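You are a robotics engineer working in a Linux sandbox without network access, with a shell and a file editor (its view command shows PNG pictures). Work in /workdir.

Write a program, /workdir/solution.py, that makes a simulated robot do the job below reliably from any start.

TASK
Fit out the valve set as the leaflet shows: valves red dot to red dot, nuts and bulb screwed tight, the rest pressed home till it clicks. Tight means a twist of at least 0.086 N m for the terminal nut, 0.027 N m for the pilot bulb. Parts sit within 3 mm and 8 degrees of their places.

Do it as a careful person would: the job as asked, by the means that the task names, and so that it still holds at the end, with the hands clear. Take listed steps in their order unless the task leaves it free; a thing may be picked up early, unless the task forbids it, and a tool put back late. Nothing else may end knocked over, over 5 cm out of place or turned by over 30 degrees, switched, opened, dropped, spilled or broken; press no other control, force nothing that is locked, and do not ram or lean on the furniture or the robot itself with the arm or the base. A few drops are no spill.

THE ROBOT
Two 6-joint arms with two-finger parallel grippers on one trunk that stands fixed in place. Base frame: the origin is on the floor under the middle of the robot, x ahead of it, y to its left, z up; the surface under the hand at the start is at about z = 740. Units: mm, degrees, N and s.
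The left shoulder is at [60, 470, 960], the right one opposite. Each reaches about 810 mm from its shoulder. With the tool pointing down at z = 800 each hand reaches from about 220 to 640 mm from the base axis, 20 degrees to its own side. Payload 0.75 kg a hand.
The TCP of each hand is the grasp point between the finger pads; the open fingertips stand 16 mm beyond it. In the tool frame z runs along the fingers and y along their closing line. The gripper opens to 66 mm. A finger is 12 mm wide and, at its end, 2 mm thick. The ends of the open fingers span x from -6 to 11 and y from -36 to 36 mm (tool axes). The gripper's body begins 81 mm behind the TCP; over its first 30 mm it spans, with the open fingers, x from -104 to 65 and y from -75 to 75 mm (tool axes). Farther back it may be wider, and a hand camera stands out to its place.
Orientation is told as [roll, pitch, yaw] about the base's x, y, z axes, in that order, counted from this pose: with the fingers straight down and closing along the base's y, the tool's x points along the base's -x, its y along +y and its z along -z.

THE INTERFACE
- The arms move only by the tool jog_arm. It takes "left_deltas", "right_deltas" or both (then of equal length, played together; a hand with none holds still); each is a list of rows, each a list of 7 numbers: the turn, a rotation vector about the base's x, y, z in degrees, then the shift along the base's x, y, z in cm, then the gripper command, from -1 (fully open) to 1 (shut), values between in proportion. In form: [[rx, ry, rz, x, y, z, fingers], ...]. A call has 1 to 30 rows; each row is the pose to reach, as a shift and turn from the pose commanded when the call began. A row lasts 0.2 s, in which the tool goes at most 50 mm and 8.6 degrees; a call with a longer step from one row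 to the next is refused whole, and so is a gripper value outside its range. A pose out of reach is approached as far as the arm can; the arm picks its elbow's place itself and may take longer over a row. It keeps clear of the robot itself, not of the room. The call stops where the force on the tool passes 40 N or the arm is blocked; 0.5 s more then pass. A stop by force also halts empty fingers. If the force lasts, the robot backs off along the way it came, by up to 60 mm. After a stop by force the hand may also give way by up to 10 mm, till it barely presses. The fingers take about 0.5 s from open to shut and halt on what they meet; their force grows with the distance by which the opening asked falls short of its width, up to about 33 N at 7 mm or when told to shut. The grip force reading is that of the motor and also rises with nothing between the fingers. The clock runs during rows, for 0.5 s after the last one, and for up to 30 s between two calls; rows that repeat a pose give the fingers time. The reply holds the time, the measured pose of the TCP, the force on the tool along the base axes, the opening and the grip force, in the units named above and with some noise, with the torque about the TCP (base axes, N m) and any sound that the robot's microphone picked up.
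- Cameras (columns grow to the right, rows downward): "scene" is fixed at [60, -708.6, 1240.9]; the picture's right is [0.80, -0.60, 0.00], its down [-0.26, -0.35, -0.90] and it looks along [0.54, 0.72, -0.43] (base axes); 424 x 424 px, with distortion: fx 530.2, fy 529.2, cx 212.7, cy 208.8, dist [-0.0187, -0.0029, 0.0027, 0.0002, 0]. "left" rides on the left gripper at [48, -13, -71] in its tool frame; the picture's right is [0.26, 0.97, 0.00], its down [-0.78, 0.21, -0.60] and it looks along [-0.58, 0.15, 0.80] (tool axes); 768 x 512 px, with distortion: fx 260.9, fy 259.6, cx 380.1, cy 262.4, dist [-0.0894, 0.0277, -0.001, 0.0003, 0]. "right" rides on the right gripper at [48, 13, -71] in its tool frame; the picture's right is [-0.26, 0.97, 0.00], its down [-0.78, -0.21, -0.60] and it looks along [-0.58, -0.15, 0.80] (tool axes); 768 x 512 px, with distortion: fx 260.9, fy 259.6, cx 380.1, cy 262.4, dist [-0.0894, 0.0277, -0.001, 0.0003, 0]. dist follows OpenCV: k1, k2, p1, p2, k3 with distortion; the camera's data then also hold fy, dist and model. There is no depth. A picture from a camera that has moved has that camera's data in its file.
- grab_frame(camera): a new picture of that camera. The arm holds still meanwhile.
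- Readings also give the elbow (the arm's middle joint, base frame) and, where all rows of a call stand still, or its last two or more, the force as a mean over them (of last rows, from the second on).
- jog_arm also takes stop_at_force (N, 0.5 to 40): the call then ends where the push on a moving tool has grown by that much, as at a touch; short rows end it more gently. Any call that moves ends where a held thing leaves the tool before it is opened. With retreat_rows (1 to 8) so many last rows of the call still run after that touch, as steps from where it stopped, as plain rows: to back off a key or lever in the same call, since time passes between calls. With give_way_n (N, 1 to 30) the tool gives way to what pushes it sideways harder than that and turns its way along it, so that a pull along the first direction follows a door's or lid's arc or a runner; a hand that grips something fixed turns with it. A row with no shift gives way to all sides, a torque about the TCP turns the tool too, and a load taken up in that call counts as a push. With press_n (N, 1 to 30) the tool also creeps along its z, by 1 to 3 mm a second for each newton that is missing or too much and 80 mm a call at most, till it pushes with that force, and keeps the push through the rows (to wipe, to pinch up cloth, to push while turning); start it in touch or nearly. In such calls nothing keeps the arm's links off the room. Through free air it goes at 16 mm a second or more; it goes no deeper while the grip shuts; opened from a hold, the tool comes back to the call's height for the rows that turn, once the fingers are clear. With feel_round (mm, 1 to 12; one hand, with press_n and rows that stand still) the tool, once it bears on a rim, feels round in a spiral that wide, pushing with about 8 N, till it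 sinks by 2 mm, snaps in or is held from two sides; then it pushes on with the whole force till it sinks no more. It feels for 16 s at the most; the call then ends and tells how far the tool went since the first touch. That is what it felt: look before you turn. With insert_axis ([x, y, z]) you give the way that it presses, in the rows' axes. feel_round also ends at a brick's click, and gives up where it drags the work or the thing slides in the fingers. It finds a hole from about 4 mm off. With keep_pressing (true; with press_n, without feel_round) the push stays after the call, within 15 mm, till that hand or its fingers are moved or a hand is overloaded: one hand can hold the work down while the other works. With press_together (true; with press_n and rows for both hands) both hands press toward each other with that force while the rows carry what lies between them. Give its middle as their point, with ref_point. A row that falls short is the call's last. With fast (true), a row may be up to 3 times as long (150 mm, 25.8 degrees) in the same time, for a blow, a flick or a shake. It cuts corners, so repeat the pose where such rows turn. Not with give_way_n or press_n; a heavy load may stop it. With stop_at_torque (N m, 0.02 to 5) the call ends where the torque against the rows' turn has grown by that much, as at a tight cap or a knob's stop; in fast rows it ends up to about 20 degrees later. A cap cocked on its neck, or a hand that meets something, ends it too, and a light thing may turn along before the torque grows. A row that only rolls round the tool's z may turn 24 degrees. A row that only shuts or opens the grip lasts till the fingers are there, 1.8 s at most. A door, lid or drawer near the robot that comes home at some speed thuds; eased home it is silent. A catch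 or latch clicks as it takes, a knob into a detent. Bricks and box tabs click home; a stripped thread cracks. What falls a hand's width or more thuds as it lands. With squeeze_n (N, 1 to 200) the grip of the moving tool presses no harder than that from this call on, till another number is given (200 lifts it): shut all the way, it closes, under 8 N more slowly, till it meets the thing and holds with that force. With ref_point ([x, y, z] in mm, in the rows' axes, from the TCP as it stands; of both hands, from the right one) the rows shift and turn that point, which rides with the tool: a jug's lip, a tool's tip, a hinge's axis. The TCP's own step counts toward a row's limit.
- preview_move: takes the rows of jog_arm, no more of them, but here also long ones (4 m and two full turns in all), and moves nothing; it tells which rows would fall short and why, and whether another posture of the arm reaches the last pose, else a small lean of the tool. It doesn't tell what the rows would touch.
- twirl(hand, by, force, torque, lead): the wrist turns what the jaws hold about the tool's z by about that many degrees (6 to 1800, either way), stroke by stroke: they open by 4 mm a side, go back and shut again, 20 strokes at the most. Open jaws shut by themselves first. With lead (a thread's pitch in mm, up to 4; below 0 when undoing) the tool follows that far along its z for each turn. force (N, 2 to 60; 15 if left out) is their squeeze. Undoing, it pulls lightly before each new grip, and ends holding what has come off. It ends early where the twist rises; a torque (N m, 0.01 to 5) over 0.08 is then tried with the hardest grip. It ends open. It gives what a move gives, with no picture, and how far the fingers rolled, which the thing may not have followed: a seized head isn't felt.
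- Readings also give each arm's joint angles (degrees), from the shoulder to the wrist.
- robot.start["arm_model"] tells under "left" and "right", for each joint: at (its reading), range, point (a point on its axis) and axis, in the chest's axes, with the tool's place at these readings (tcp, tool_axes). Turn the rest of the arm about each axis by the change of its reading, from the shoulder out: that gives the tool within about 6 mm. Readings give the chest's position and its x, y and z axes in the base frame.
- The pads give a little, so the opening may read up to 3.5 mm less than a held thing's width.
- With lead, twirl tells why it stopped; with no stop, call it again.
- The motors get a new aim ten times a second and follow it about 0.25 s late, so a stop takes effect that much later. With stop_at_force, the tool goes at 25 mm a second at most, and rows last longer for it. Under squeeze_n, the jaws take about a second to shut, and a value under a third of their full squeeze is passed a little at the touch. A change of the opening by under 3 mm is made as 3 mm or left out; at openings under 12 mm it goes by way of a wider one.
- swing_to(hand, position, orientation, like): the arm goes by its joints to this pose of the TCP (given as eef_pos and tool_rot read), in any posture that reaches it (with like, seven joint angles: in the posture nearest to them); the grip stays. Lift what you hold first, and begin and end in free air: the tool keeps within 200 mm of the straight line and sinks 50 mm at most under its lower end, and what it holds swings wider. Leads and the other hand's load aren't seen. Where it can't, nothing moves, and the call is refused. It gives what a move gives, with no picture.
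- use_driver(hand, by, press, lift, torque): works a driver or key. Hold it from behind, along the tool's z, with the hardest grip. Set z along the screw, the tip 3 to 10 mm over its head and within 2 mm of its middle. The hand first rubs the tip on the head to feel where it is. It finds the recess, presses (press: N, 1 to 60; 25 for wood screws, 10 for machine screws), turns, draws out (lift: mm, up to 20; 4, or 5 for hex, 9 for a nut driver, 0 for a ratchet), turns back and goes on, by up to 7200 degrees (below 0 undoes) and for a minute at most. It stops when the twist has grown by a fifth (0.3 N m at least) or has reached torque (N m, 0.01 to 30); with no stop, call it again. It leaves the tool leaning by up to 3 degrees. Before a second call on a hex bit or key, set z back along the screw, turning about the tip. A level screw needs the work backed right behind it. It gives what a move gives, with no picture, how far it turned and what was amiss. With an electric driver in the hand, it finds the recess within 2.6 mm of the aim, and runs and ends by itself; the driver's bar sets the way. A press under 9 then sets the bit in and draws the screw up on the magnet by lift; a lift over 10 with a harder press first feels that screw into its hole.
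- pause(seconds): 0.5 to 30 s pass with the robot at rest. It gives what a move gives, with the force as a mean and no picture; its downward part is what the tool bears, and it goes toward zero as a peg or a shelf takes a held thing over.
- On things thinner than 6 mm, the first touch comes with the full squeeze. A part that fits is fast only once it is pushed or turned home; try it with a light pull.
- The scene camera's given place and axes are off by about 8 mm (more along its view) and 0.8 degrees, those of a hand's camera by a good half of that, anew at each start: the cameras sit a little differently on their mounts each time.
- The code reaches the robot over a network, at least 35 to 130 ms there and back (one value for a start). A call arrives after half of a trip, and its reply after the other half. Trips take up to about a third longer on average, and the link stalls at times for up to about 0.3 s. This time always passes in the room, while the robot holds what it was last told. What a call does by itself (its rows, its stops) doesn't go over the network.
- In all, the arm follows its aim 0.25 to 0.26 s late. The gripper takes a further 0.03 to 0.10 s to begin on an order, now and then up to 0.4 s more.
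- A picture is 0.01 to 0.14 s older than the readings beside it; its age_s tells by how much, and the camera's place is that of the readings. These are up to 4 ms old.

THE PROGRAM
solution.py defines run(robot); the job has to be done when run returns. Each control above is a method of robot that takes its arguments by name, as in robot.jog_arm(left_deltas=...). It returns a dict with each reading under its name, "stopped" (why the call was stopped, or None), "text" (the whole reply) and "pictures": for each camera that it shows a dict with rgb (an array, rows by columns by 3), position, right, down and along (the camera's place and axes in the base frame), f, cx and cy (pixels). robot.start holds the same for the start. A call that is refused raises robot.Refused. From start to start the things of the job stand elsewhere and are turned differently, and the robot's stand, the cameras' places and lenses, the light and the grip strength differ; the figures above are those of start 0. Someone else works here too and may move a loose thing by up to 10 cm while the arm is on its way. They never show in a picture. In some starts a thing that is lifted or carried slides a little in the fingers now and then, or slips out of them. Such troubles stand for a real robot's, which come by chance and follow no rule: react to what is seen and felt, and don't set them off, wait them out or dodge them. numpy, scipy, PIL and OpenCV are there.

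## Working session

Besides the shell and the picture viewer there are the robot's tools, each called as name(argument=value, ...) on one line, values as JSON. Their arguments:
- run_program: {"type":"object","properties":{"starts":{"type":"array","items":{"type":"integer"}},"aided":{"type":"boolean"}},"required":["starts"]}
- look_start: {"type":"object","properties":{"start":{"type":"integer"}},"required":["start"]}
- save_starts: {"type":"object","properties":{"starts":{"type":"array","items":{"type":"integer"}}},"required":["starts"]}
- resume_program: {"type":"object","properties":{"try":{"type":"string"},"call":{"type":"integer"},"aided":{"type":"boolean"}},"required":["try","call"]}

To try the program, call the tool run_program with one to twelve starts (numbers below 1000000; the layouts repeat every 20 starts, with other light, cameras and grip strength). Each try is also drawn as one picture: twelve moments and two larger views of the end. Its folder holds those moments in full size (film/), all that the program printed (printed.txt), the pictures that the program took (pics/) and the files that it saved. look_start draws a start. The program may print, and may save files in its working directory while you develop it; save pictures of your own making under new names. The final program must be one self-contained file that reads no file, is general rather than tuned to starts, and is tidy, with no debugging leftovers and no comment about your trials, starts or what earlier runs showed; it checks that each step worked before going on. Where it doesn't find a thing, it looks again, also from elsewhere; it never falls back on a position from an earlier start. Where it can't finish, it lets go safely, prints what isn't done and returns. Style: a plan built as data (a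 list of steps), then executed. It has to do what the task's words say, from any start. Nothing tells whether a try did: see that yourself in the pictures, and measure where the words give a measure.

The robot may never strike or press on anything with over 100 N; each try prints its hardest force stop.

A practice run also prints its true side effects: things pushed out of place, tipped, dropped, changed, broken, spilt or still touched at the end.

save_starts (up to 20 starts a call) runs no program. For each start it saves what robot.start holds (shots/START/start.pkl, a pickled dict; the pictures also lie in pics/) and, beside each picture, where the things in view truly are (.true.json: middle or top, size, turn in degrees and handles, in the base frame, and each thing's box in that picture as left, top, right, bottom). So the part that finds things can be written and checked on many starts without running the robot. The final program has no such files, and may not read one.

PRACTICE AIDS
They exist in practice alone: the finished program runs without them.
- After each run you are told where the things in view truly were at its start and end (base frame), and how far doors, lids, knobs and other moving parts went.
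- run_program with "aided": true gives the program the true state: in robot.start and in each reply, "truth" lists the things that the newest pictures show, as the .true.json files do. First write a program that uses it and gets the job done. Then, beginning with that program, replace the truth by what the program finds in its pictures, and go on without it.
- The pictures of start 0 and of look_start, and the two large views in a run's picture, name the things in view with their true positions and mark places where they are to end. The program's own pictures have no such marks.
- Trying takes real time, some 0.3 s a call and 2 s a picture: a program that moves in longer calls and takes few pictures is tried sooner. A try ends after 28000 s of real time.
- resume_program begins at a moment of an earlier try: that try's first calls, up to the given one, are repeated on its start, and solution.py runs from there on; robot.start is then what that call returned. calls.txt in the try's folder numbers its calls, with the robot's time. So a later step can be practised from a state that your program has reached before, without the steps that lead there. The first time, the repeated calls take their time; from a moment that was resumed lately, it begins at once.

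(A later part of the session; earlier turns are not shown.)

```bash
cd /workdir; cat src/60_planner.py src/70_hands.py
```

```text
# ----------------------------------------------------------------------------------------
# Choosing grasps and ways. Most sockets lie beyond the reach of an upright tool, so the
# hand takes each part at the lean that it will need when it sets the part down.
# ----------------------------------------------------------------------------------------
STRAIGHT_WRIST = np.array([0, 0, 0, 0, 70, 0])
PAD, TIP = 3.0, 16.5                    # tool x of the pads' middle, tool z of the fingertips
ANY_TURN = tuple(range(0, 360, 15))


@dataclass(eq=False)
class Kind:
    """How a sort of part is held and fitted; heights count from the part's underside."""
    width: float                        # between the jaws
    tips: float                         # height of the fingertips
    bite: float                         # from the fingertips up to the gripped point
    top: float                          # height of its top
    entry: float                        # height over its seat at which it first meets the case
    caught: float                       # height over its seat below which it is surely on or in its socket
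    bears: float = -np.inf              # height over its seat by which it has to have met its thread
    turns: tuple = ANY_TURN             # turns that leave the part looking the same
    closing: tuple = (0,)               # the jaws' closing line, as turns from the part's y
    room: float = 14.0                  # how much wider than the part the jaws open
    rolls: bool = False                 # whether it is round about the closing line
    stands: bool = True                 # whether it can be stood on the table
    sunk: float = 0.0                   # how deep it sits in its store
    squeeze: float = 200.0              # N; this much is no limit
    strokes: tuple = (0,)               # degrees by which it may be screwed on with one grip, the best first
    turning: float = 0.0                # degrees within which it should come down its thread
    twist: float = 0.0                  # N m at which it is tight
    last_squeeze: float = 200.0         # N, for tightening it
    misjudged: float = 2.2              # by how much its size in a picture may mislead about its distance
    rests: tuple = ((0, 0, 0),)         # how it may come to lie, as rotation vectors
    dot: tuple = ()                     # the place of its red dot

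    @property
    def opening(self):
        return self.width + self.room

    @property
    def makeshift(self):
        """For a part that lies awkwardly: a shallower hold, which need not serve to screw it on."""
        return replace(self, tips=self.tips + 2, bite=self.bite - 1.5, strokes=(0,))


@dataclass
class Grasp:
    cost: float
    arm: Arm
    pick: np.ndarray                    # the tool's pose in the frame of the part as it lies
    place: np.ndarray                   # the tool's pose in the frame of the seat
    stroke: float = 0.0


def hold(kind, heading_, lean):
    """The tool's pose in a part's frame; a positive lean lowers the camera's side."""
    height = kind.top / 2 if kind.rolls else kind.tips + kind.bite * np.cos(lean * RAD) + 5 * abs(np.sin(lean * RAD))
    return pose((0, 0, height), rz(heading_) @ ry(-lean) @ DOWN) @ pose((-PAD, 0, kind.bite - TIP))


def resting(shape, place, axes):
    """The pose of a shape with these axes whose middle is over that place and whose lowest point is at its height."""
    points = shape.edges[:, :3] @ axes.T
    return pose(place - np.r_[(points.min(0) + points.max(0))[:2] / 2, points[:, 2].min()], axes)


def toppled(part, at):
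    return at[2, 2] < 0.5 and not part.kind.rolls


@functools.lru_cache(maxsize=32)
def hand_points(sign, width):
    """Points all over the gripper, in the tool's frame."""
    points, along = [], np.linspace(0, 1, 16)[:, None] ** 1.4
    for side in (-1, 1):
        inner, back = finger_corners(side, width)
        ridges = np.array([a + along * (b - a) for a, b in (inner[[0, 4]], inner[[1, 2]], back[[1, 2]], back[[0, 4]])])
        points += [*ridges, *(ridges + np.roll(ridges, 1, 0)) / 2]
        points.append(list(itertools.product((16, 27), side * (width / 2 + np.array([8, 17, 27])), (-41, -50, -60))))
    for x, y, z in (((-30, -15, 0, 14, 28), np.linspace(-75, 75, 11), (-74, -100)),
                    ((44, 55, 66), -13 * sign + np.array([-11, 0, 11]), (-68, -80, -94)),
                    ((-104, -80, -55), (-26, 0, 26), (-92, -118, -145)),
                    ((-35, 0, 35), (-35, 0, 35), (-125, -150, -175, -200))):
        points.append(list(itertools.product(x, y, z)))
    return np.concatenate(points)


class Planner:
    def __init__(self, world):
        self.world = world

    def obstacles(self, *left_out):
        things = [*self.world.stands.values(), *self.world.parts.values()]
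        return Shape.joined([(thing.shape, self.world.pose(thing)) for thing in things
                             if thing not in left_out and not isinstance(thing.parent, Arm)], edges=False)

    @staticmethod
    def clearance(obstacles, points):
        return min([points[:, 2].min() - TABLE] + [obstacles.distance(points[k:k + 150], 12.0)
                                                   for k in range(0, len(points), 150)])

    def strain(self, arm, tool):
        """How awkward a pose is for an arm; infinite where it cannot work there."""
        if arm.stretch(tool) > 610:
            return np.inf
        q = self.world.joints(arm, tool, STRAIGHT_WRIST)
        stretch = arm.stretch(arm.forward(q))
        if stretch > 594 or abs(q[4]) < 9 or (q < JOINT_RANGE[0]).any() or (q > JOINT_RANGE[1] - 2).any():
            return np.inf
        return norm((max(0, stretch - 556) / 15, max(0, 30 - abs(q[4])) / 11, q[3] / 110, q[5] / 130)) ** 2

    def crowding(self, arm, tool, width, obstacles, rises=(0, 14, 32)):
        points = carry(tool, hand_points(arm.sign, round(width)))
        gap = min(self.clearance(obstacles, points + rise * UP) for rise in rises)
        return np.inf if gap < 1.0 else (max(0, 6 - gap) / 2.2) ** 2

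    def best_hold(self, arm, kind, at, holds, obstacles, bound, stroke=0.0):
        """The least (cost, hold) below bound among some holds on a part at this pose, where a stroke begins."""
        best, turned = (bound, None), [at @ pose(axes=rz(a)) for a in sorted({stroke / 2, 0, -stroke / 2})]
        strains = [max(self.strain(arm, a @ h) for a in turned) + extra for extra, h in holds]
        for k in np.argsort(strains):
            if strains[k] >= best[0]:
                break
            cost = strains[k] + max(self.crowding(arm, a @ holds[k][1], kind.opening, obstacles) for a in turned)
            if cost < best[0]:
                best = (cost, pose(axes=rz(stroke / 2)) @ holds[k][1])
        return best

    def grasp(self, part, source, seat, bound=60.0, kind=None, steepest=64):
        """The easiest way for one hand to bring a part from source to seat, or None."""
        kind, obstacles, best = kind or part.kind, self.obstacles(part), Grasp(bound, None, None, None)
        price = lambda lean: (lean / 22) ** 2 + (0.6 if lean < 0 else 0)
        families = sorted(((price(lean) + 2 * k, stroke, [(0, hold(kind, closing + yaw, lean)) for yaw in kind.turns])
                           for lean in range(-steepest, steepest + 1, 4) for closing in kind.closing
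                           for k, stroke in enumerate(kind.strokes)), key=lambda family: family[0])
        if kind.rolls:
            families = [(0, 0, [(cost / 2, h) for cost, _, holds in families for _, h in holds])]
        for (cost, stroke, holds), arm in itertools.product(families, self.world.arms.values()):
            if cost >= best.cost:
                break
            if max(norm(at[:3, 3] - arm.shoulder) for at in (source, seat)) > 830:
                continue
            placing, place = self.best_hold(arm, kind, seat, holds, obstacles, best.cost - cost, stroke)
            if place is not None:
                end_for_end = lambda h: len(kind.turns) == 2 and h[:3, 1] @ place[:3, 1] < 0
                picks = [(extra + 3 * end_for_end(h), h) for extra, h in holds]
                picking, pick = self.best_hold(arm, kind, source, picks, obstacles, best.cost - cost - placing)
                if pick is not None:
                    best = Grasp(cost + placing + picking, arm, pick, place, stroke)
        return best if best.arm else None

    def fingertips_on(self, part, seat):
        """How a hand best stands on a seated part: (arm, opening, tool in the seat's frame, touching point)."""
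        kind = replace(part.kind, width=0.4 * part.kind.width, room=0, tips=part.kind.top, bite=0, rolls=False)
        grasp = self.grasp(part, seat, seat, kind=kind)
        if grasp is None:
            raise Trouble(f'the top of the {part.name} is out of reach')
        point = np.array([PAD + np.clip(-35 * grasp.place[2, 0], -4.9, 4.9), 0, TIP])
        return grasp.arm, kind.width, pose(kind.top * UP, grasp.place[:3, :3]) @ pose(-point), point

    def by_way_of_table(self, part, source, seat, bound=60.0):
        """A free spot on the table from which another grasp gets the part to its seat: (grasp, spot) or None."""
        obstacles, case = self.obstacles(part), self.world.pose(self.world.stands['case'])
        spots = [np.array([x, case[1, 3] + y, TABLE]) for y in (0, -50, 50) for x in (case[0, 3] - 175, 290)]
        ring = np.array([(55 * np.cos(a), 55 * np.sin(a), 10) for a in np.arange(24) * np.pi / 12] + [(0, 0, 10)])
        best, lying = None, toppled(part, source)
        kind, steepest = (part.kind.makeshift, 96) if lying else (part.kind, 64)
        yaws = range(0, 360, 45) if lying else (0,) if kind.turns == ANY_TURN else (0, 45, -45)
        if lying and not self.grasp(part, source, source, 2 * bound, kind, steepest):
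            return None
        for spot in [spot for spot in spots if obstacles.distance(spot + ring) > 5][:3]:
            for yaw in yaws:
                axes = rz(yaw) @ (source if lying else seat)[:3, :3]
                rest = resting(part.shape, spot, axes) if lying else pose(spot, axes)
                onward = self.grasp(part, rest, seat, bound, kind)
                first = onward and self.grasp(part, source, rest, bound - onward.cost, kind, steepest)
                if first:
                    bound, best = first.cost + onward.cost - 0.5, (first, rest)
            if best:
                return best

    def within_reach(self, arm, tool, pivot):
        """The pose, leant about a point of the tool toward the shoulder by as much as it takes to reach it."""
        point = carry(tool, pivot)
        for _ in range(8):
            if arm.stretch(arm.forward(self.world.joints(arm, tool))) < 598:
                return tool
            tool = pose(point, turn(unit(np.cross(arm.shoulder - point, tool[:3, 2])))) @ pose(-point) @ tool
        raise BadGrip('the place is out of reach with this grip')

    def raised(self, arm, tool, rise, near):
        """The joints for a pose lifted by rise, drawn in toward the shoulder if need be."""
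        tool = shifted(tool, rise * UP)
        inward = unit((arm.shoulder - tool[:3, 3]) * [1, 1, 0])
        for _ in range(40):
            q = self.world.joints(arm, tool, near)
            if arm.stretch(arm.forward(q)) < 601:
                break
            tool = shifted(tool, 2 * inward)
        return q

    def way(self, arm, q):
        """How far to rise here, and how far above the goal to arrive, for a clear swing between."""
        obstacles, here, there = self.obstacles(), self.world.tool(arm), self.world.tool(arm, q)
        points = hand_points(arm.sign, round(arm.width))[::2]
        if arm.held:
            points = np.r_[points, carry(arm.held.at, arm.held.shape.edges[::5, :3])]
        for level in min(here[2, 3], there[2, 3]) + np.arange(0, 281, 35):
            rises = [max(0, level - tool[2, 3]) for tool in (here, there)]
            a, b = self.raised(arm, here, rises[0], arm.joints), self.raised(arm, there, rises[1], q)
            steps = np.linspace(0, 1, 3 + int(abs(b - a).max() / 2.5))
            if all(self.clearance(obstacles, carry(self.world.tool(arm, a + (b - a) * s), points)) > 11 for s in steps):
                break
        return rises
# ----------------------------------------------------------------------------------------
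# Moving and looking
# ----------------------------------------------------------------------------------------
FINGERTIPS = np.array([PAD, 0, TIP])
# How a held part may have moved: along and about the tool's axes, and straight down. Still, slid, or knocked.
HOLD_DOUBTS = ((0.7, 0.4, 0.6, 1, 3, 1, 0.3), (0.9, 0.4, 0.9, 1.2, 8, 1.2, 4), (2.5, 0.5, 2.5, 2, 20, 2, 6))
DEPTH_DOUBT = 2.5                       # of a distance that is judged by a part's size in the picture


def leaning(place, heading_, lean):
    return pose(place, rz(heading_) @ ry(-lean) @ DOWN)


def above(at, height):
    return shifted(at, height * UP)


def level_spread(at, doubts):
    """Doubts along and about the base's axes, as twists of a thing at that pose."""
    return adjoint(pose(axes=at[:3, :3].T)) @ np.diag(doubts)


class Hands:
    def __init__(self, world):
        self.world, self.planner, self.case = world, Planner(world), world.stands['case']
        self.arm = world.arms['right']      # the arm at work
        self.taken = None                   # the held part's pose in the tool's frame as it was picked up
        self.depth_error = 0.0              # by how much the held part looks farther than it is

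    def glide(self, arm, tool, step=14.0):
        """A straight move to a true pose."""
        start = self.world.tool(arm)
        twist, path = twist_between(start, tool), [arm.joints]
        count = int(max(norm(twist[:3]) / step, norm(twist[3:]) / 5)) + 1
        for k in range(1, count + 1):
            q = self.planner.raised(arm, twisted(start, twist * k / count), 0, path[-1])
            path.append(rolled_near(q, path[-1], 12))
        stopped = arm.trace(path[1:])
        note('glide', 'err', (self.world.tool(arm) - tool)[:3, 3], 'rot', turn_of(self.world.tool(arm)[:3, :3] @ tool[:3, :3].T), 'q', arm.joints, 'e', arm.joints - arm.aim)
        if stopped:
            raise Trouble(f'the {arm.side} arm was {stopped}')

    def rise(self, arm, height):
        self.glide(arm, above(self.world.tool(arm), height), step=20.0)

    def settle(self, arm, tool, point, tolerance=1.0):
        """Brings a point of the tool to where it is at that pose; returns by how much it is off."""
        for _ in range(2):
            self.glide(arm, tool)
            miss = carry(self.world.tool(arm), point) - carry(tool, point)
            if norm(miss[:2]) < tolerance and abs(miss[2]) < 2 * tolerance:
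                break
        return miss

    def swivel(self, arm, axis, grip, angle, **options):
        """Turns the tool about the z of the pose axis; grip is its pose there at the angle 0."""
        path, start = [arm.joints], heading((inverse(axis) @ self.world.tool(arm) @ inverse(grip))[:, 0])
        for a in np.linspace(start, angle, int(abs(angle - start) / 7) + 2):
            path.append(self.world.joints(arm, axis @ pose(axes=rz(a)) @ grip, path[-1]))
        stopped = arm.trace(path[1:], **options)
        if stopped:
            raise Trouble(f'the {arm.side} arm was {stopped}')

    def travel(self, arm, tool):
        """Goes to a pose by a clear way."""
        q = self.planner.raised(arm, tool, 0, STRAIGHT_WRIST)
        here, there = self.planner.way(arm, q)
        if here > 1:
            self.rise(arm, here)
        stopped = arm.swing(self.planner.raised(arm, tool, there, q))
        if stopped:
            raise Trouble(f'the {arm.side} arm was {stopped}')
        if there > 1:
            self.glide(arm, tool)

    def stand_by(self, arm):
        home = leaning((330, 330 * arm.sign, 990), 0, 0)
        if norm((self.world.tool(arm) - home)[:3, 3]) > 60:
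            self.travel(arm, home)

    def use(self, arm):
        """Puts an arm to work, with the other one out of its way."""
        for other in self.world.arms.values():
            if other is not arm:
                self.stand_by(other)
        self.arm = arm

    def find_stand(self, arm, stand):
        """Searches for a stand from above, from several sides if need be."""
        middle = self.world.pose(stand)[:3, 3]
        for back, aside, height in ((110, 0, 1000), (150, 70, 1000), (90, -70, 1020), (170, 0, 950)):
            place = min(middle[0] - back, 440), middle[1] + aside + 50 * arm.sign * (stand is self.case), height
            self.travel(arm, leaning(place, 0, 8))
            picture = self.world.look(arm)
            if not arm.held:
                self.world.calibrate(arm, picture)
            if self.world.find(arm, picture, stand, 130, np.arange(-42, 43, 3.5)):
                return
        raise Trouble(f'the {stand.name} was not found')

    def survey(self, first_looks, close_looks):
        """Finds the stands, and learns how the cameras sit and how the arms' readings err."""
        world = self.world
        for side, name in first_looks:
            self.arm = world.arms[side]
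            self.find_stand(self.arm, world.stands[name])
        for rounds in range(3):
            sure = {}
            for side, names, place, heading_, lean in close_looks:
                arm = world.arms[side]
                self.use(arm)
                over = carry(world.pose(world.stands[names[0]]), place)
                self.travel(arm, leaning(over, heading_ + 20 * rounds, lean))
                picture = world.look(arm)
                sure[side] = world.calibrate(arm, picture)
                for name in names:
                    world.track(arm, picture, world.stands[name])
            if all(sure.values()):
                return

    def look(self, arm, stand, without=None):
        """A new picture, in which the stand has to be where it was."""
        picture = self.world.look(arm)
        if not self.world.track(arm, picture, stand, without):
            self.find_stand(arm, stand)
            raise Trouble(f'the {stand.name} had to be found again')
        return picture

    def fit_part(self, arm, picture, part, at, spreads):
        """Fits a part round a pose, within ever wider spreads until it fits well; the fit is in the base frame."""
        camera, best = self.world.camera(arm), None
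        prior, others = inverse(camera) @ at, self.world.others(arm, part)
        for spread in spreads:
            fit = locate(picture, part.shape, prior, spread, others, camera[2, :3])
            note('part', picture, part.name, fit, 'score', fit.score, twist_between(prior, fit.at))
            if best is None or fit.support > best.support + 0.08 and fit.score > best.score + 1:
                best = fit
            if best.support > 0.5:
                break
        return replace(best, at=camera @ best.at)

    def look_at_held(self, arm, stand):
        """Looks how the held part sits in the fingers, in which it may have slid or turned."""
        part, picture = arm.held, self.look(arm, stand)
        at, into = self.world.pose(part), adjoint(inverse(part.at) @ pose(FINGERTIPS - 2 * UP))
        ray = unit(carry(at, part.kind.top / 2 * UP) - self.world.camera(arm)[:3, 3])
        down, deep = (np.r_[at[:3, :3].T @ way, 0, 0, 0] for way in (UP, ray))
        spreads = [np.c_[into @ np.diag(doubts[:6]), doubts[6] * down, DEPTH_DOUBT * deep] for doubts in HOLD_DOUBTS]
        expected, taken = shifted(at, self.depth_error * ray), self.world.tool(arm) @ self.taken
        fit = self.fit_part(arm, picture, part, expected, spreads)
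        if norm(twist_between(at, taken) * [1, 1, 1, 0.3, 0.3, 0]) > 3:
            unmoved = self.fit_part(arm, picture, part, taken, spreads[:1])
            if unmoved.score > fit.score:
                note('unmoved')
                fit, expected, self.depth_error = unmoved, taken, 0.0
        if fit.support < 0.18:
            raise BadGrip(f'the {part.name} is not seen well in the fingers')
        seen, twist = fit.at, twist_between(expected, fit.at)
        spread = min(spreads, key=lambda s: twist @ np.linalg.solve(s @ s.T, twist) + np.linalg.slogdet(s @ s.T)[1])
        self.depth_error += DEPTH_DOUBT * np.linalg.lstsq(spread, twist, rcond=None)[0][-1]
        self.depth_error = np.clip(self.depth_error, -part.kind.misjudged, part.kind.misjudged)
        note('held', [s is spread for s in spreads].index(True), 'depth', self.depth_error, 'change', np.linalg.solve(into, twist_between(at, shifted(seen, -self.depth_error * ray))))
        self.world.attach(part, arm, shifted(seen, -self.depth_error * ray))
```

```bash
cd /workdir; cat src/75_seeker.py src/90_plan.py
```

```text
# ----------------------------------------------------------------------------------------
# Keeping track of the loose parts, which may be moved by someone or slip out of the fingers
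# ----------------------------------------------------------------------------------------
SIGHT_DOUBTS = ((1.5, 1.5, 0.3, 0.3, 0.3, 2), (6, 6, 0.5, 0.5, 0.5, 8), (4, 4, 3, 8, 8, 10))
LEVELS = TABLE + np.array([0, 8, 18.8, PANEL, PANEL + 13])      # heights of what a part can lie on
FAINT, CLEAR = 3.5, 9.5                 # merits of a match: worth a closer look, and sure
FIELD = np.array([[260, -400, TABLE], [690, 400, 900]])         # beyond this the hands might meet the room


def body(part, at):
    """Points on and in a part that has this pose."""
    return carry(at, np.r_[part.shape.edges[::4, :3], part.shape.solids[:, :3]])


def can_rest(points, obstacles, give):
    """Whether a body is clear of other things, within give, and stands on the table or on one of them."""
    if obstacles.distance(points) < -give:
        return False
    if points[:, 2].min() < TABLE + 4:
        return obstacles.distance(np.array([[*points.mean(0)[:2], TABLE + 4]])) > -2
    return obstacles.distance(points - 4 * UP) < -0.5


def likeness(picture, shape, fit, others, up):
    """By how much the colours within a fitted outline are better explained with the shape than without it."""
    low, high = fit.outline.pixels.min(0), fit.outline.pixels.max(0)
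    pixels = low + (high - low) * (np.indices((16, 16)).reshape(2, -1).T + 0.5) / 16
    rays, seen, misses = picture.rays(pixels), np.log(picture.sample(pixels[None])[0] + 25), []
    for sight in (Sight(others), Sight([(shape, fit.at)] + others)):
        _, which, facing = sight.cast(rays)
        miss = seen - np.log(sight.colours(which, facing, up) + 25)
        misses.append(np.minimum(np.hypot(miss.mean(1) / 3, miss.std(1) * np.sqrt(3)), 0.45))
    own = (which >= 0) & (which < sight.first[1])
    steady = sight.solids[which[own], 7]
    return (misses[0] - misses[1])[own] @ steady / max(steady.sum(), 0.3 * own.sum(), 4)


class Seeker(Hands):
    def turn_to_dot(self, picture, part, at):
        """The pose, turned about its own z so that the part's red dot lies where the picture is reddest."""
        if not part.kind.dot:
            return at
        turned = [at @ pose(axes=rz(angle)) for angle in range(0, 360, 4)]
        into = inverse(self.world.camera(self.arm))
        colours = picture.sample(picture.project(np.array([[carry(into @ t, part.kind.dot) for t in turned]])))[0]
        red = (colours[:, 0] - colours[:, 1:].max(1)) / (colours[:, 0] + 60)
        red = np.convolve(np.r_[red[-2:], red, red[:2]], np.ones(5) / 5, 'valid')
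        note('dot', red[0], red.max(), red.argmax() * 4, np.median(red))
        return turned[red.argmax()] if red.max() > red[0] + 0.1 else at

    def sight(self, arm, part):
        """Looks exactly where a part that is to be picked up stands; returns the picture."""
        picture = self.look(arm, part.parent or self.case, without=part)
        before, may_lean = self.world.pose(part), part.searches or part.parent is self.case
        spreads = [level_spread(before, doubts) for doubts in SIGHT_DOUBTS[:3 if may_lean else 2]]
        fit = self.fit_part(arm, picture, part, before, spreads)
        if fit.support < 0.17:
            part.mirages.append(before[:3, 3])
            raise Trouble(f'the {part.name} is not where it was')
        if part.kind.dot:
            fit = self.fit_part(arm, picture, part, self.turn_to_dot(picture, part, fit.at), spreads[:1])
        at = fit.at
        self.world.attach(part, part.parent, at)
        if norm((at - before)[:3, 3]) > 12 or abs(twist_between(before, at)[5]) > 15 and part.kind.turns != ANY_TURN:
            raise Trouble(f'the {part.name} does not stand as it did')
        return picture

    def check_neighbours(self, arm, picture, part):
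        """A part near by that has left its place may now be in the fingers' way."""
        world, camera = self.world, self.world.camera(arm)
        for other in world.parts.values():
            if other is part or other.lost or other.parent is self.case:
                continue
            if norm((world.pose(other) - world.pose(part))[:2, 3]) < 140:
                at, spread = inverse(camera) @ world.pose(other), level_spread(world.pose(other), SIGHT_DOUBTS[0])
                fit = refine(picture, other.shape, at, at, spread, world.others(arm, other), camera[2, :3])
                if fit.count >= 40 and fit.support < 0.15:
                    other.lost = True
                    raise Trouble(f'the {other.name} is not where it was')

    def look_over(self, part, spot, height, heading_=0):
        """Looks at a spot from about that high, between the open fingers of the hand that gets there best."""
        world, kind, obstacles = self.world, replace(part.kind, width=66, room=0), self.planner.obstacles()
        spot = pose(np.clip(spot, *FIELD))
        views = [((lean / 20) ** 2 + ((yaw - heading_) / 40) ** 2 + more / 20,
                  leaning((0, 0, 0), yaw, lean) @ pose((15, 0, -(height + more) / np.cos(lean * RAD))))
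                 for lean in range(0, 49, 12) for yaw in range(-100, 101, 25) for more in range(0, 91, 30)]
        best = {arm: self.planner.best_hold(arm, kind, spot, views, obstacles, 60) for arm in world.arms.values()}
        arm = min(best, key=lambda a: best[a][0] - (a is self.arm))
        if best[arm][1] is None:
            return None
        self.use(arm)
        self.travel(arm, spot @ best[arm][1])
        arm.open(66)
        picture = self.look(arm, self.case, without=part)
        for stand in world.stands.values():
            if stand is not self.case:
                world.track(arm, picture, stand, part)
        return picture

    def sweep_for(self, picture, part, spot):
        """Poses round a spot at which the picture has edges like the part's, standing or lying on something."""
        camera, obstacles = self.world.camera(self.arm), self.planner.obstacles(part)
        case, eye, found = inverse(self.world.pose(self.case)), camera[:3, 3], []
        for dx, dy, tilt in itertools.product((-90, 0, 90), (-90, 0, 90), part.kind.rests):
            tile = spot[:2] + (dx, dy)
            beside_case = float(max(abs(carry(case, (*tile, 0))[:2]) - (150, 95)))
            is_round = len(part.kind.turns) > 2 or part.kind.dot
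            yaws = range(0, 360 if any(tilt) else 1 if is_round else 360 // len(part.kind.turns), 12)
            for level in [TABLE + 5] * (beside_case > -45) + [TABLE + PANEL] * (beside_case < 45):
                at = resting(part.shape, np.r_[tile, level], turn(tilt))
                if picture.shows(picture.project(carry(inverse(camera), at[:3, 3])), -40):
                    found += sweep(picture, camera, part.shape, at, 48, yaws, 0.6, 3)
        for _, at in sorted(found, key=lambda pair: -pair[0])[:24]:
            points = body(part, at)
            centre, lowest = points.mean(0), points[:, 2].min()
            for level in LEVELS[abs(LEVELS - lowest) < 20]:
                shift = (eye - centre) * (level - lowest) / (eye - centre)[2]
                if can_rest(points + shift, obstacles, 2.5 + part.kind.sunk / 4):
                    yield shifted(at, shift)

    def matches(self, picture, part, poses, sockets):
        """How likely it is that the part is near each of these poses: (merit, pose) pairs, the best first."""
        camera, others, found = self.world.camera(self.arm), self.world.others(self.arm, part), []
        obstacles = self.planner.obstacles(part)
        for at in poses:
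            spread = level_spread(at, (3, 3, 1, 2, 2, 7))
            fit = locate(picture, part.shape, inverse(camera) @ at, spread, others, camera[2, :3])
            at = camera @ fit.at
            place, upright = at[:3, 3], at[2, 2] > 0.8
            astray = [norm(place - likely[:3, 3]) for likely in (self.world.pose(part), *sockets)]
            socketed = upright and any(norm(place - s[:3, 3]) < 12 and place[2] > s[2, 3] - 3.5 for s in sockets)
            if (fit.count >= 20 and fit.support > 0.22 and norm(place - np.clip(place, *FIELD)) < 45
                    and (socketed or can_rest(body(part, at), obstacles, 4.5))):
                odds = 1.2 if socketed else 1 if part.kind.rolls or upright == part.kind.stands else 0.6
                odds /= 1 + (min(astray) / 250) ** 2
                odds *= 0.6 ** sum(norm(place - mirage) < 8 for mirage in part.mirages)
                found.append((odds * (fit.score + 35 * likeness(picture, part.shape, fit, others, camera[2, :3])), at))
                note('match', picture, part.name, fit, 'score', fit.score, 'merit', found[-1][0], place, 'tilt', angle_between(at[:3, 2], UP)) if found[-1][0] > FAINT else 0
        found.sort(key=lambda pair: -pair[0])
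        note('best', np.array([f[0] for f in found[:3]]))
        return [(merit, self.turn_to_dot(picture, part, at)) for merit, at in found if merit > FAINT]

    def sightings(self, part, sockets):
        """Looks where the part was, at the sockets and all around, and closer at the best matches."""
        last, middle, checked = self.world.pose(part), part.kind.top / 2 * UP, []
        likely = [last, *sockets]
        spots = [at[:3, 3] for at in likely] + [last[:3, 3] + 130 * rz(angle)[:, 0] for angle in range(0, 360, 60)]
        for spot, heading_ in zip(sorted(spots, key=lambda s: norm(s - last[:3, 3])), itertools.cycle((0, 50, -50))):
            picture = self.look_over(part, spot + middle, 115, heading_)
            if picture is None:
                continue
            found = self.matches(picture, part, [*likely, *self.sweep_for(picture, part, spot)], sockets)
            places = ((merit, carry(at, middle)) for merit, at in found)
            fresh = ((merit, place) for merit, place in places if all(norm(place - p) > 8 for p in checked))
            for merit, place in itertools.islice(fresh, 2):
                checked.append(place)
                picture = self.look_over(part, place, 55 + middle[2])
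                near = [at for _, at in found if norm(carry(at, middle) - place) < 20]
                for closer, at in self.matches(picture, part, near, sockets)[:1] if picture else ():
                    yield np.sqrt(merit * closer), at

    def seek(self, part, sockets):
        """Takes the first clear sighting of a part, or else the best one; tells whether there was any."""
        world, merit, at = self.world, 0, None
        part.searches += 1
        for sighting in self.sightings(part, sockets):
            merit, at = max((merit, at), sighting, key=lambda pair: pair[0])
            if merit > CLEAR:
                break
        if merit:
            sunk = LEVELS[:2] - body(part, at)[:, 2].min()
            at = above(at, max([0, *sunk[sunk < 4]]))
            under = [s for s in world.stands.values() if s.shape.distance(body(part, inverse(world.pose(s)) @ at)) < 3]
            note('FOUND', part, merit, under[0] if under else None, at[:3, 3], 'tilt', angle_between(at[:3, 2], UP), 'moved', norm((at - world.pose(part))[:3, 3]))
            world.attach(part, under[0] if under else None, at)
            part.lost = False
        return not part.lost
# ----------------------------------------------------------------------------------------
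# The job
# ----------------------------------------------------------------------------------------
UPRIGHT, LYING = (0, 0, 0), (0, 90, 0)
RESISTOR = Kind(width=42.2, tips=2, bite=3.5, top=12, entry=6, caught=7.5, turns=(0, 180), closing=(90,), room=10,
                rolls=True, stands=False, sunk=2)
BULB = Kind(width=16, tips=16.5, bite=5, top=31.5, entry=9.8, caught=6.5, bears=0.5, room=10, squeeze=12,
            strokes=(90, 70, 50), turning=1200, twist=0.027, last_squeeze=16, stands=False, sunk=9.5,
            rests=(UPRIGHT, LYING))
STRAP = Kind(width=12.1, tips=0.5, bite=6, top=9.1, entry=10.5, caught=3.5, turns=(0, 180))
NUT = Kind(width=18.7, tips=4.5, bite=4, top=11.25, entry=9.7, caught=7, bears=2, room=10, squeeze=24,
           strokes=(70, 55, 40), turning=3200, twist=0.086, rests=(UPRIGHT, LYING))
KNOB = Kind(width=20.8, tips=3.5, bite=4.5, top=17.2, entry=12, caught=8.5, rests=(UPRIGHT, LYING))
WHEEL = Kind(width=28.3, tips=7, bite=4, top=19.5, entry=13, caught=8.5)
CONDENSER = Kind(width=16.2, tips=22, bite=8, top=44.9, entry=12, caught=9, turns=(0, 180), closing=(90,),
                 stands=False, sunk=11.5, rests=(UPRIGHT, LYING))
COIL = Kind(width=14.5, tips=56, bite=8, top=77, entry=12, caught=9.3, turns=(0, 180), closing=(90,),
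            stands=False, sunk=11, misjudged=5, rests=(UPRIGHT, LYING))
VALVE = Kind(width=39.5, tips=55, bite=8, top=84, entry=12, caught=9.5, turns=(0,), closing=ANY_TURN, room=12,
             sunk=11, misjudged=0.9, rests=(UPRIGHT, (0, 84.5, 0)), dot=(0, -10.47, 83.6))


@dataclass
class Step:
    name: str
    kind: Kind
    shape: Shape
    stand: str                          # what the part lies on at first
    store: tuple                        # its place there
    seat: tuple                         # its place on the case, the height counted from the panel
    actions: tuple                      # names of the Fitter's actions

    @property
    def place(self):
        return pose(np.add(self.seat, (0, 0, PANEL)))


PRESS, SCREW, LAY = (('fetch', 'insert', last, 'confirm') for last in ('press', 'screw', 'lay'))
PRESS_UPRIGHT = ('fetch', 'insert', 'press', 'straighten')
PLAN = [
    Step('resistor', RESISTOR, resistor_shape(), 'board', (-25.9, 30.9, 7.8), (26, 2, 4), PRESS),
    Step('pilot bulb', BULB, bulb_shape(), 'board', (34, -19, 8), (124, 2, 2.9), SCREW),
    Step('copper strap', STRAP, strap_shape(), 'board', (-26, -19, 16), (103, -60, 11.6), LAY),
    Step('left nut', NUT, nut_shape(), 'board', (-30, -100, 8), (80, -60, 13.1), SCREW),
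    Step('right nut', NUT, nut_shape(), 'board', (30, -100, 8), (126, -60, 13.1), SCREW),
    Step('left knob', KNOB, knob_shape(), 'board', (-30, -59, 8), (-4, -60, 1.9), PRESS),
    Step('right knob', KNOB, knob_shape(), 'board', (30, -59, 8), (34, -60, 1.9), PRESS),
    Step('left wheel', WHEEL, wheel_shape(), 'board', (-30, 95, 8), (-115, -58, 1.9), PRESS),
    Step('right wheel', WHEEL, wheel_shape(), 'board', (30, 95, 8), (-57, -58, 1.9), PRESS),
    Step('condenser', CONDENSER, condenser_shape(), 'board', (32.1, 31, 10), (78, 2, 1), PRESS),
    Step('green coil', COIL, coil_shape(GREEN), 'rack', (-33.15, -75, 8), (-74, 2, 1), PRESS),
    Step('yellow coil', COIL, coil_shape(YELLOW), 'rack', (-33.15, 0, 8), (-28, 2, 1), PRESS),
    Step('red coil', COIL, coil_shape(CRIMSON), 'rack', (-33.15, 75, 8), (-120, 2, 1), PRESS),
    Step('third valve', VALVE, valve_shape(MIRROR), 'rack', (25, -96, 8), (36, 62.2, 1), PRESS_UPRIGHT),
    Step('second valve', VALVE, valve_shape(MIRROR), 'rack', (25, -32, 8), (-36, 62.2, 1), PRESS_UPRIGHT),
    Step('blue valve', VALVE, valve_shape(BLUE), 'rack', (25, 32, 8), (108, 62.2, 1), PRESS_UPRIGHT),
    Step('first valve', VALVE, valve_shape(MIRROR), 'rack', (25, 96, 8), (-108, 62.2, 1), PRESS_UPRIGHT),
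]

# Each stand: its shape and about where to begin looking for it.
STANDS = {'rack': (rack_shape(), (520, 250)), 'board': (board_shape(), (520, -280)), 'case': (case_shape(), (520, -10))}
FIRST_LOOKS = [('left', 'rack'), ('right', 'board'), ('right', 'case')]
# The hand, the stands it sees, and its place over the first of them, its heading and its lean.
CLOSE_LOOKS = [('right', ('case', 'board'), (60, -70, 170), 30, 20),
               ('right', ('board', 'case'), (0, -30, 150), 0, 0),
               ('left', ('case', 'rack'), (-60, -70, 170), -30, 20),
               ('left', ('rack', 'case'), (0, -70, 190), 0, 0)]


def furnish(robot):
    stands = {name: Thing(name, shape, at=pose((*place, TABLE), rz(-90))) for name, (shape, place) in STANDS.items()}
    parts = {step.name: Thing(step.name, step.shape, stands[step.stand], pose(step.store), step.kind) for step in PLAN}
    return World(robot, stands, parts)


def run(robot):
    fitter, undone = Fitter(furnish(robot), PLAN), list(PLAN)
    try:
        fitter.survey(FIRST_LOOKS, CLOSE_LOOKS)
        while undone:
            note('=====', undone[0].name, fitter)
            fitter.carry_out(undone[0])
            undone.pop(0)
    except SETBACKS as trouble:
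        print(f'Stopped: {trouble}.')
    fitter.withdraw()
    print('Not done: ' + ', '.join(step.name for step in undone) + '.' if undone else 'All parts are fitted.')
```

```bash
cd /workdir; cat src/80_fitter.py
```

```text
# ----------------------------------------------------------------------------------------
# The actions that a step of the plan is made of. Each one checks its own result and does
# only what is still wanting, so that a step can be begun again after a trouble.
# ----------------------------------------------------------------------------------------
ATTEMPTS, TOUCHES = 10, 15
GRIP_PUSHES, TOP_PUSHES = (10, 14, 18, 22, 26, 30), (12, 18, 24, 28, 32, 35, 37, 37, 39, 39, 42, 45)     # N


class Probing:
    """Where a hole may be, counted from where it is seen, after the touches that have missed it."""

    def __init__(self):
        self.places = np.indices((21, 21)).reshape(2, -1).T / 2 - 5
        self.chance = self.bell((0, 0), 0.9) + 0.04 * self.bell((0, 0), 2.2)

    def bell(self, middle, width):
        return np.exp(-0.5 * ((self.places - middle) ** 2).sum(1) / width ** 2)

    def missed(self, place):
        self.chance *= 1 - 0.8 * self.bell(place, 0.85)

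    def best(self):
        return np.r_[max(self.places, key=lambda place: self.chance @ self.bell(place, 0.9)), 0]


class Fitter(Seeker):
    grasp = None                        # by which the held part was taken
    source = None                       # where it was taken from: its parent and its pose on that

    def __init__(self, world, plan):
        super().__init__(world)
        self.plan = plan

    def seat(self, step):
        return self.world.pose(self.case) @ step.place

    def offset(self, step):
        """By how much the middle of the step's part is off its place."""
        part = self.world.parts[step.name]
        at, middle = inverse(self.seat(step)) @ self.world.pose(part), part.kind.top / 2 * UP
        note('STATE', at[:3, 3], 'tilt', at[:2, 2] / RAD, 'yaw', heading(at[:, 0]))
        return carry(at, middle) - middle

    def seated(self, step):
        """Whether the part stands free on or in its socket."""
        part, off = self.world.parts[step.name], self.offset(step)
        return (part.parent is self.case and norm(off[:2]) < 3.5 and off[2] < part.kind.caught + 1.5
                and angle_between(self.world.pose(part)[:3, 2], UP) < 12)

    def pick(self, part, grasp):
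        world, arm, kind = self.world, grasp.arm, part.kind
        goal = lambda: world.pose(part) @ grasp.pick
        tallest = max(world.pose(p)[2, 3] + p.kind.top for p in world.parts.values() if p.parent is part.parent)
        self.use(arm)
        arm.open(kind.opening)
        self.travel(arm, above(goal(), max(26, tallest + 12 - carry(goal(), FINGERTIPS)[2])))
        self.check_neighbours(arm, self.sight(arm, part), part)
        self.glide(arm, above(goal(), 16))
        self.sight(arm, part)
        if self.settle(arm, goal(), FINGERTIPS)[2] > 4.5:
            raise Trouble(f'the fingers did not get down beside the {part.name}')
        arm.open(0, squeeze_n=kind.squeeze)
        note('closed', arm.width)
        if not -4.5 < arm.width - kind.width < 1.5:
            part.mirages.append(world.pose(part)[:3, 3])
            raise Trouble(f'the fingers did not close on the {part.name}')
        self.grasp, self.source, self.depth_error = grasp, (part.parent, part.at), 0.0
        world.attach(part, arm)
        part.at = shifted(part.at, (0, -carry(part.at, kind.top / 2 * UP)[1], 0)) @ grasp.pick @ inverse(grasp.place)
        arm.held, self.taken = part, part.at
        self.rise(arm, 28)
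        world.sounds.clear()
        self.look_at_held(arm, self.source[0] or self.case)

    def lower(self, arm, stand, place, entry, caught, bears=-np.inf):
        """Lowers the held part to a pose on a stand or the table, feeling for the hole; tells whether it went in."""
        world, part, probing, drift, rim = self.world, arm.held, Probing(), np.zeros(3), entry + 1
        there = lambda: world.pose(stand) @ place if stand else place
        goal = lambda shift: self.planner.within_reach(arm, shifted(there(), shift) @ inverse(part.at), part.at[:3, 3])
        self.travel(arm, above(there(), entry + 28) @ inverse(part.at))
        self.look_at_held(arm, stand or self.case)
        met_nothing = False
        for count in range(TOUCHES):
            probe = probing.best()
            self.glide(arm, goal(probe + (entry + (24 if met_nothing else 9)) * UP - drift))
            if count % 3 == 0 or met_nothing:
                self.look_at_held(arm, stand or self.case)
            landing = probe
            for aimed in (*np.arange(entry + 5.5, 0.5, -3.5), -1.5):
                self.glide(arm, goal(probe + aimed * UP - drift))
                foot = (world.pose(part) - there())[:3, 3]
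                note('FOOT', aimed, foot, 'probe', probe[:2], 'drift', drift)
                if aimed > entry:
                    landing = foot
                    drift = np.clip(drift + 0.6 * (foot - probe - aimed * UP) * [1, 1, 0], -3, 3)
                elif foot[2] > aimed + 2.6:
                    break
            met_nothing = foot[2] < bears and count < 4
            if met_nothing:
                note('met nothing')
                continue
            if foot[2] < caught + rim - entry - 1 and norm(foot[:2]) < 6:
                return True
            note('missed', foot)
            probing.missed((landing + foot)[:2] / 2)
            rim += 0.5 * np.clip(foot[2] - rim, 0, 3)
        return False

    def let_go(self, arm, parent, at):
        part, arm.held = arm.held, None
        self.world.attach(part, parent, at)
        arm.relax()
        arm.open(part.kind.opening)

    def set_down(self, arm, stand, place):
        """Sets the held part down on the table or back where it came from."""
        part, depth = arm.held, arm.held.kind.sunk if stand else 0
        went_in = self.lower(arm, stand, place, depth + 1, max(3.5, depth - 4))
        at = self.world.pose(stand) @ place if stand else place
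        self.let_go(arm, stand, shifted(at, (self.world.pose(part) - at)[:3, 3] * [1, 1, 0]))
        part.lost = not went_in
        self.rise(arm, 35)

    def put_back(self, arm):
        parent, at = self.source
        self.set_down(arm, parent, at @ self.grasp.pick @ inverse(self.grasp.place))

    def find(self, step):
        store = self.world.pose(self.world.stands[step.stand]) @ pose(step.store)
        return self.seek(self.world.parts[step.name], [self.seat(step), store])

    def fetch(self, step):
        """Takes the part up so that it can be fitted, setting it on the table once if that is easier."""
        part = self.world.parts[step.name]
        if part.lost and not self.find(step):
            raise Trouble(f'the {part.name} was not found')
        if self.arm.held or self.seated(step) and not part.stuck:
            return
        part.home = part.stuck = False
        source = self.world.pose(part)
        plan = lambda kind: self.planner.grasp(part, self.world.pose(part), self.seat(step), kind=kind)
        kind = part.kind.makeshift if toppled(part, source) else part.kind
        grasp = plan(kind)
        if (kind.stands or toppled(part, source)) and (grasp is None or grasp.cost > 8 and part.parent):
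            detour = self.planner.by_way_of_table(part, source, self.seat(step), grasp.cost - 3 if grasp else 60)
            if detour:
                note('via table', detour[0].arm.side, detour[0].cost)
                self.pick(part, detour[0])
                self.set_down(detour[0].arm, None, detour[1])
                grasp = plan(kind)
        grasp = grasp or plan(part.kind.makeshift)
        if grasp is None:
            raise Trouble(f'the {part.name} is out of reach')
        note('grasp', grasp.arm.side, grasp.cost, -np.arcsin(grasp.place[2, 0]) / RAD, grasp.stroke)
        self.pick(part, grasp)

    def insert(self, step):
        """Lowers the part into its socket or onto its post, as far as it goes freely."""
        kind = step.kind
        if self.arm.held and not self.lower(self.arm, self.case, step.place, kind.entry, kind.caught, kind.bears):
            raise BadGrip(f'the {step.name} does not go in')

    def lay(self, step):
        if self.arm.held:
            self.let_go(self.arm, self.case, self.seat(step))
            self.rise(self.arm, 30)

    def push(self, arm, tool, point, forces):
        """Pushes down until it clicks or that point of the tool sinks past its place; steers a tipping part back."""
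        steer = np.zeros(3)
        for force in forces:
            off = carry(self.world.tool(arm), point) - carry(tool, point)
            note('push', force, off[2], off[:2], 'steer', steer[:2], arm.force)
            if self.world.clicked() or off[2] < -4:
                break
            steer = steer - 0.5 * (off - np.clip(off, -0.7, 0.7)) * [1, 1, 0]
            steer *= 4 / max(4, norm(steer))
            if arm.bear_down(self.world.joints(arm, above(tool, off[2] - 0.5)), point, steer - force * UP):
                break
        note('pushed', carry(self.world.tool(arm), point) - carry(tool, point))
        arm.relax()

    def press(self, step):
        """Presses the part home till it clicks: in the grip, or else with the fingertips from above."""
        part, arm, kind = self.world.parts[step.name], self.arm, step.kind
        if arm.held:
            tool = self.planner.within_reach(arm, self.seat(step) @ inverse(part.at), part.at[:3, 3])
            self.push(arm, tool, carry(part.at, (kind.tips + kind.bite) * UP), GRIP_PUSHES)
            if not self.world.clicked():
                self.look_at_held(arm, self.case)
                if self.offset(step)[2] > kind.caught:
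                    raise Trouble(f'the {part.name} is not in its socket')
            self.let_go(arm, self.case, self.seat(step) if self.world.clicked() else self.world.pose(part))
            self.rise(arm, 30)
        if not self.world.clicked():
            self.press_from_above(step)
        part.home, part.stuck = self.world.clicked(), not self.world.clicked()
        if part.stuck:
            raise Trouble(f'the {part.name} does not click home')

    def press_from_above(self, step):
        part = self.world.parts[step.name]
        arm, opening, tool, point = self.planner.fingertips_on(part, self.seat(step))
        self.use(arm)
        self.travel(arm, above(self.seat(step) @ tool, 28))
        arm.open(opening)
        at = self.seen_seated(step, (0.7, 0.7, 1.5, 2.5, 2.5, 2))
        self.world.attach(part, self.case, self.seat(step) @ at)
        tool, top = self.seat(step) @ tool, part.kind.top * UP
        landing = shifted(tool, (carry(self.world.pose(part), top) - carry(self.seat(step), top)) * [1, 1, 0])
        note('landing', (landing - tool)[:2, 3], twist_between(pose(), at))
        self.settle(arm, above(landing, part.kind.caught + 3), point)
        for height in np.arange(part.kind.caught - 1, -2, -3):
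            self.glide(arm, above(landing, height))
            reached = (carry(self.world.tool(arm), point) - carry(tool, point))[2]
            if reached > height + 2:
                break
        if reached < part.kind.caught + 2.5:
            self.push(arm, tool, point, TOP_PUSHES)
        self.rise(arm, 30)

    def seen_seated(self, step, doubts):
        """Where the part is seen to sit, in the frame of its seat."""
        part = self.world.parts[step.name]
        picture = self.look(self.arm, self.case, without=part)
        fit = self.fit_part(self.arm, picture, part, self.world.pose(part), [np.diag(doubts)])
        at = inverse(self.seat(step)) @ fit.at
        note('SEATED', twist_between(pose(), at))
        if fit.support < 0.2 or norm(at[:2, 3]) > 4 or at[2, 3] < -3.5:
            raise Trouble(f'the {part.name} is not seen in its place')
        return at

    def confirm(self, step):
        self.seen_seated(step, (0.7, 0.7, 1.5, 1, 1, 1.5))

    def seen_off_middle(self, step):
        """By how much the middle of a part that is home is seen to lean away from its place."""
        at = self.seen_seated(step, (0.5, 0.5, 0.3, 3, 3, 1.5))
        self.world.attach(self.world.parts[step.name], self.case, self.seat(step) @ at)
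        note('LEAN', self.offset(step))
        return norm(self.offset(step)[:2])

    def rock_upright(self, step):
        """Grips a leaning part and, bearing down on it, eases the gripped point over the middle of its socket."""
        self.reach_round(step)
        world, arm, gripped = self.world, self.arm, (step.kind.tips + step.kind.bite) * UP
        point = carry(inverse(world.tool(arm)) @ world.pose(world.parts[step.name]), gripped) * [1, 0, 1]
        arm.open(0, squeeze_n=step.kind.squeeze)
        off = lambda: (carry(world.tool(arm), point) - carry(self.seat(step), gripped)) * [1, 1, 0]
        upright, steer = world.joints(arm, shifted(world.tool(arm), -off())), np.zeros(3)
        for _ in range(8):
            note('rock', off()[:2], 'steer', steer[:2], arm.force)
            if norm(off()) < 0.5 or arm.bear_down(upright, point, steer - 12 * UP):
                break
            steer = steer - 2 * off() / max(1, norm(off()))
            steer *= 9 / max(9, norm(steer))
        arm.relax()
        note('rocked', off()[:2])
        arm.open(step.kind.opening)
        self.rise(arm, 30)

    def straighten(self, step):
        """A valve that is home can still rock in its socket; sets it upright if it is seen to lean."""
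        for _ in range(3):
            if self.seen_off_middle(step) < 1.2:
                return
            self.rock_upright(step)
        if self.seen_off_middle(step) > 2.3:
            raise Trouble(f'the {step.name} leans')

    def stroke(self, step, squeeze):
        """Turns the part clockwise with that squeeze, or the bare fingers with none; returns the twist at the end."""
        arm, grasp, kind = self.arm, self.grasp, step.kind
        if squeeze:
            arm.open(0, squeeze_n=squeeze)
            if arm.width < kind.width - 5:
                raise Trouble(f'the fingers did not close on the {step.name}')
        self.swivel(arm, self.seat(step), grasp.place, -grasp.stroke, push=1.5, rest=0)
        twist = arm.twist_about(self.seat(step)[:3, 3] + (arm.told - self.world.tool(arm))[:3, 3])
        note('stroke', squeeze, 'twist', twist, 'tz', arm.torque[2], 'w', arm.width)
        if squeeze:
            arm.open(kind.opening)
        self.swivel(arm, self.seat(step), grasp.place, 0)
        return twist

    def reach_round(self, step):
        """Brings the open fingers round a part that stands in its place; a held one is started on its thread."""
        part, seat = self.world.parts[step.name], self.seat(step)
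        if self.arm.held and self.grasp.stroke:
            self.swivel(self.arm, above(seat, self.offset(step)[2]), inverse(part.at), -self.grasp.stroke, push=4)
            self.let_go(self.arm, self.case, above(seat, self.offset(step)[2]))
            self.swivel(self.arm, seat, self.grasp.place, 0)
            return
        self.lay(step)
        self.grasp = self.planner.grasp(part, seat, seat)
        if self.grasp is None:
            raise Trouble(f'the {part.name} is out of reach')
        self.use(self.grasp.arm)
        self.arm.open(part.kind.opening)
        self.travel(self.arm, above(seat @ self.grasp.place, 30))
        self.look(self.arm, self.case, without=part)
        self.settle(self.arm, self.seat(step) @ self.grasp.place, FINGERTIPS)

    def screw(self, step):
        """Screws the part down stroke by stroke, until the twist has stayed over the tight mark three times."""
        part, kind = self.world.parts[step.name], step.kind
        if part.home:
            return
        self.reach_round(step)
        idle, twists = np.mean([self.stroke(step, 0) for _ in range(3)]), []
        for count in range(int(kind.turning / self.grasp.stroke) + 8):
            if count % 2 == 0 or twists:
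                height = self.seen_seated(step, (0.5, 0.5, 2, 1.5, 1.5, 1.5))[2, 3]
                self.world.attach(part, self.case, above(self.seat(step), height))
                note('HEIGHT', count, height, 'idle', idle)
            firm = height < 1.5 and (twists or count % 3 == 0)
            twist = self.stroke(step, kind.last_squeeze if firm else kind.squeeze) - idle
            twists = twists + [twist * bool(firm)] if twist > 0.045 and height < 1.5 else []
            part.home = len(twists) >= 3 and min(twists[-3:]) > 0 and np.mean(twists[-3:]) > kind.twist + 0.01
            if part.home:
                note('tight', count, np.array(twists))
                break
        self.rise(self.arm, 30)
        if not part.home:
            raise Trouble(f'the {part.name} does not come tight')

    def get_clear(self):
        """Lets go of what the hand grips without carrying it, and lifts the hand."""
        arm = self.arm
        arm.relax()
        for part in self.world.parts.values():
            if part.parent is arm and part is not arm.held:
                at = self.world.pose(part)
                self.world.attach(part, None, above(at, TABLE - at[2, 3]))
        if not arm.held and arm.fingers == 1:
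            arm.open(arm.width + 10)
        if self.world.tool(arm)[2, 3] < 930:
            self.rise(arm, 35)

    def recover(self, step, trouble):
        """Clears the hand after a trouble, and has the parts looked for whose places are in doubt."""
        self.get_clear()
        if self.arm.held and isinstance(trouble, BadGrip):
            self.put_back(self.arm)
        if not self.arm.held:
            self.world.parts[step.name].lost = not self.world.parts[step.name].stuck
            for other in self.plan:
                part = self.world.parts[other.name]
                if other is not step and part.lost and part.searches == 0:
                    self.find(other)

    def carry_out(self, step):
        trouble = None
        self.world.sounds.clear()
        for _ in range(ATTEMPTS):
            try:
                if trouble:
                    self.recover(step, trouble)
                for action in step.actions:
                    getattr(self, action)(step)
                return
            except SETBACKS as new:
                trouble = new
                print(f'{step.name}: {trouble}')
                note('TROUBLE', trouble)
        raise trouble

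    def withdraw(self):
        """Puts down what is still held, and takes both hands away from the work."""
        for _ in range(3):
            try:
                self.get_clear()
                if self.arm.held:
                    self.put_back(self.arm)
                for arm in self.world.arms.values():
                    self.stand_by(arm)
                return
            except SETBACKS as trouble:
                print(f'withdrawing: {trouble}')
```

```bash
cd /workdir; python dev/build.py final; awk 'length>120' solution.py | head; grep -n "note" solution.py | head; wc -l solution.py; python -m pyflakes solution.py 2>&1 | head; cp solution.py dev/final_c.py; cp -r src dev/src_ctx12; python dev/build.py; cat dev/build.py; tail -5 solution.py; df -h /workdir | tail -1
```

```text
2099 lines
2099 solution.py
python3.13: No module named pyflakes
2217 lines
import glob,sys,re
extra=sys.argv[1:]
src=sorted(glob.glob('/workdir/src/*.py'))
text='\n\n'.join(open(f).read().strip('\n')+'\n' for f in src)
if extra==['final']:
    text=''.join(l for l in text.splitlines(True) if not l.strip().startswith('note('))
else:
    text+='\n\n'+open('/workdir/dev/debug.py').read()
    for f in extra: text+='\n\n'+open('/workdir/dev/'+f).read()
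    text+='\n_run=run\ndef run(robot):\n    c=time.process_time()\n    try: _run(Spy(robot))\n    finally: print("cpu %.0f calls %d"%(time.process_time()-c,_N["call"]))\n'
compile(text,'solution.py','exec'); open('/workdir/solution.py','w').write(text); print(len(text.splitlines()),'lines')
_run=run
def run(robot):
    c=time.process_time()
    try: _run(Spy(robot))
    finally: print("cpu %.0f calls %d"%(time.process_time()-c,_N["call"]))
/dev/vda        252G  4.3G   77G   6% /
```

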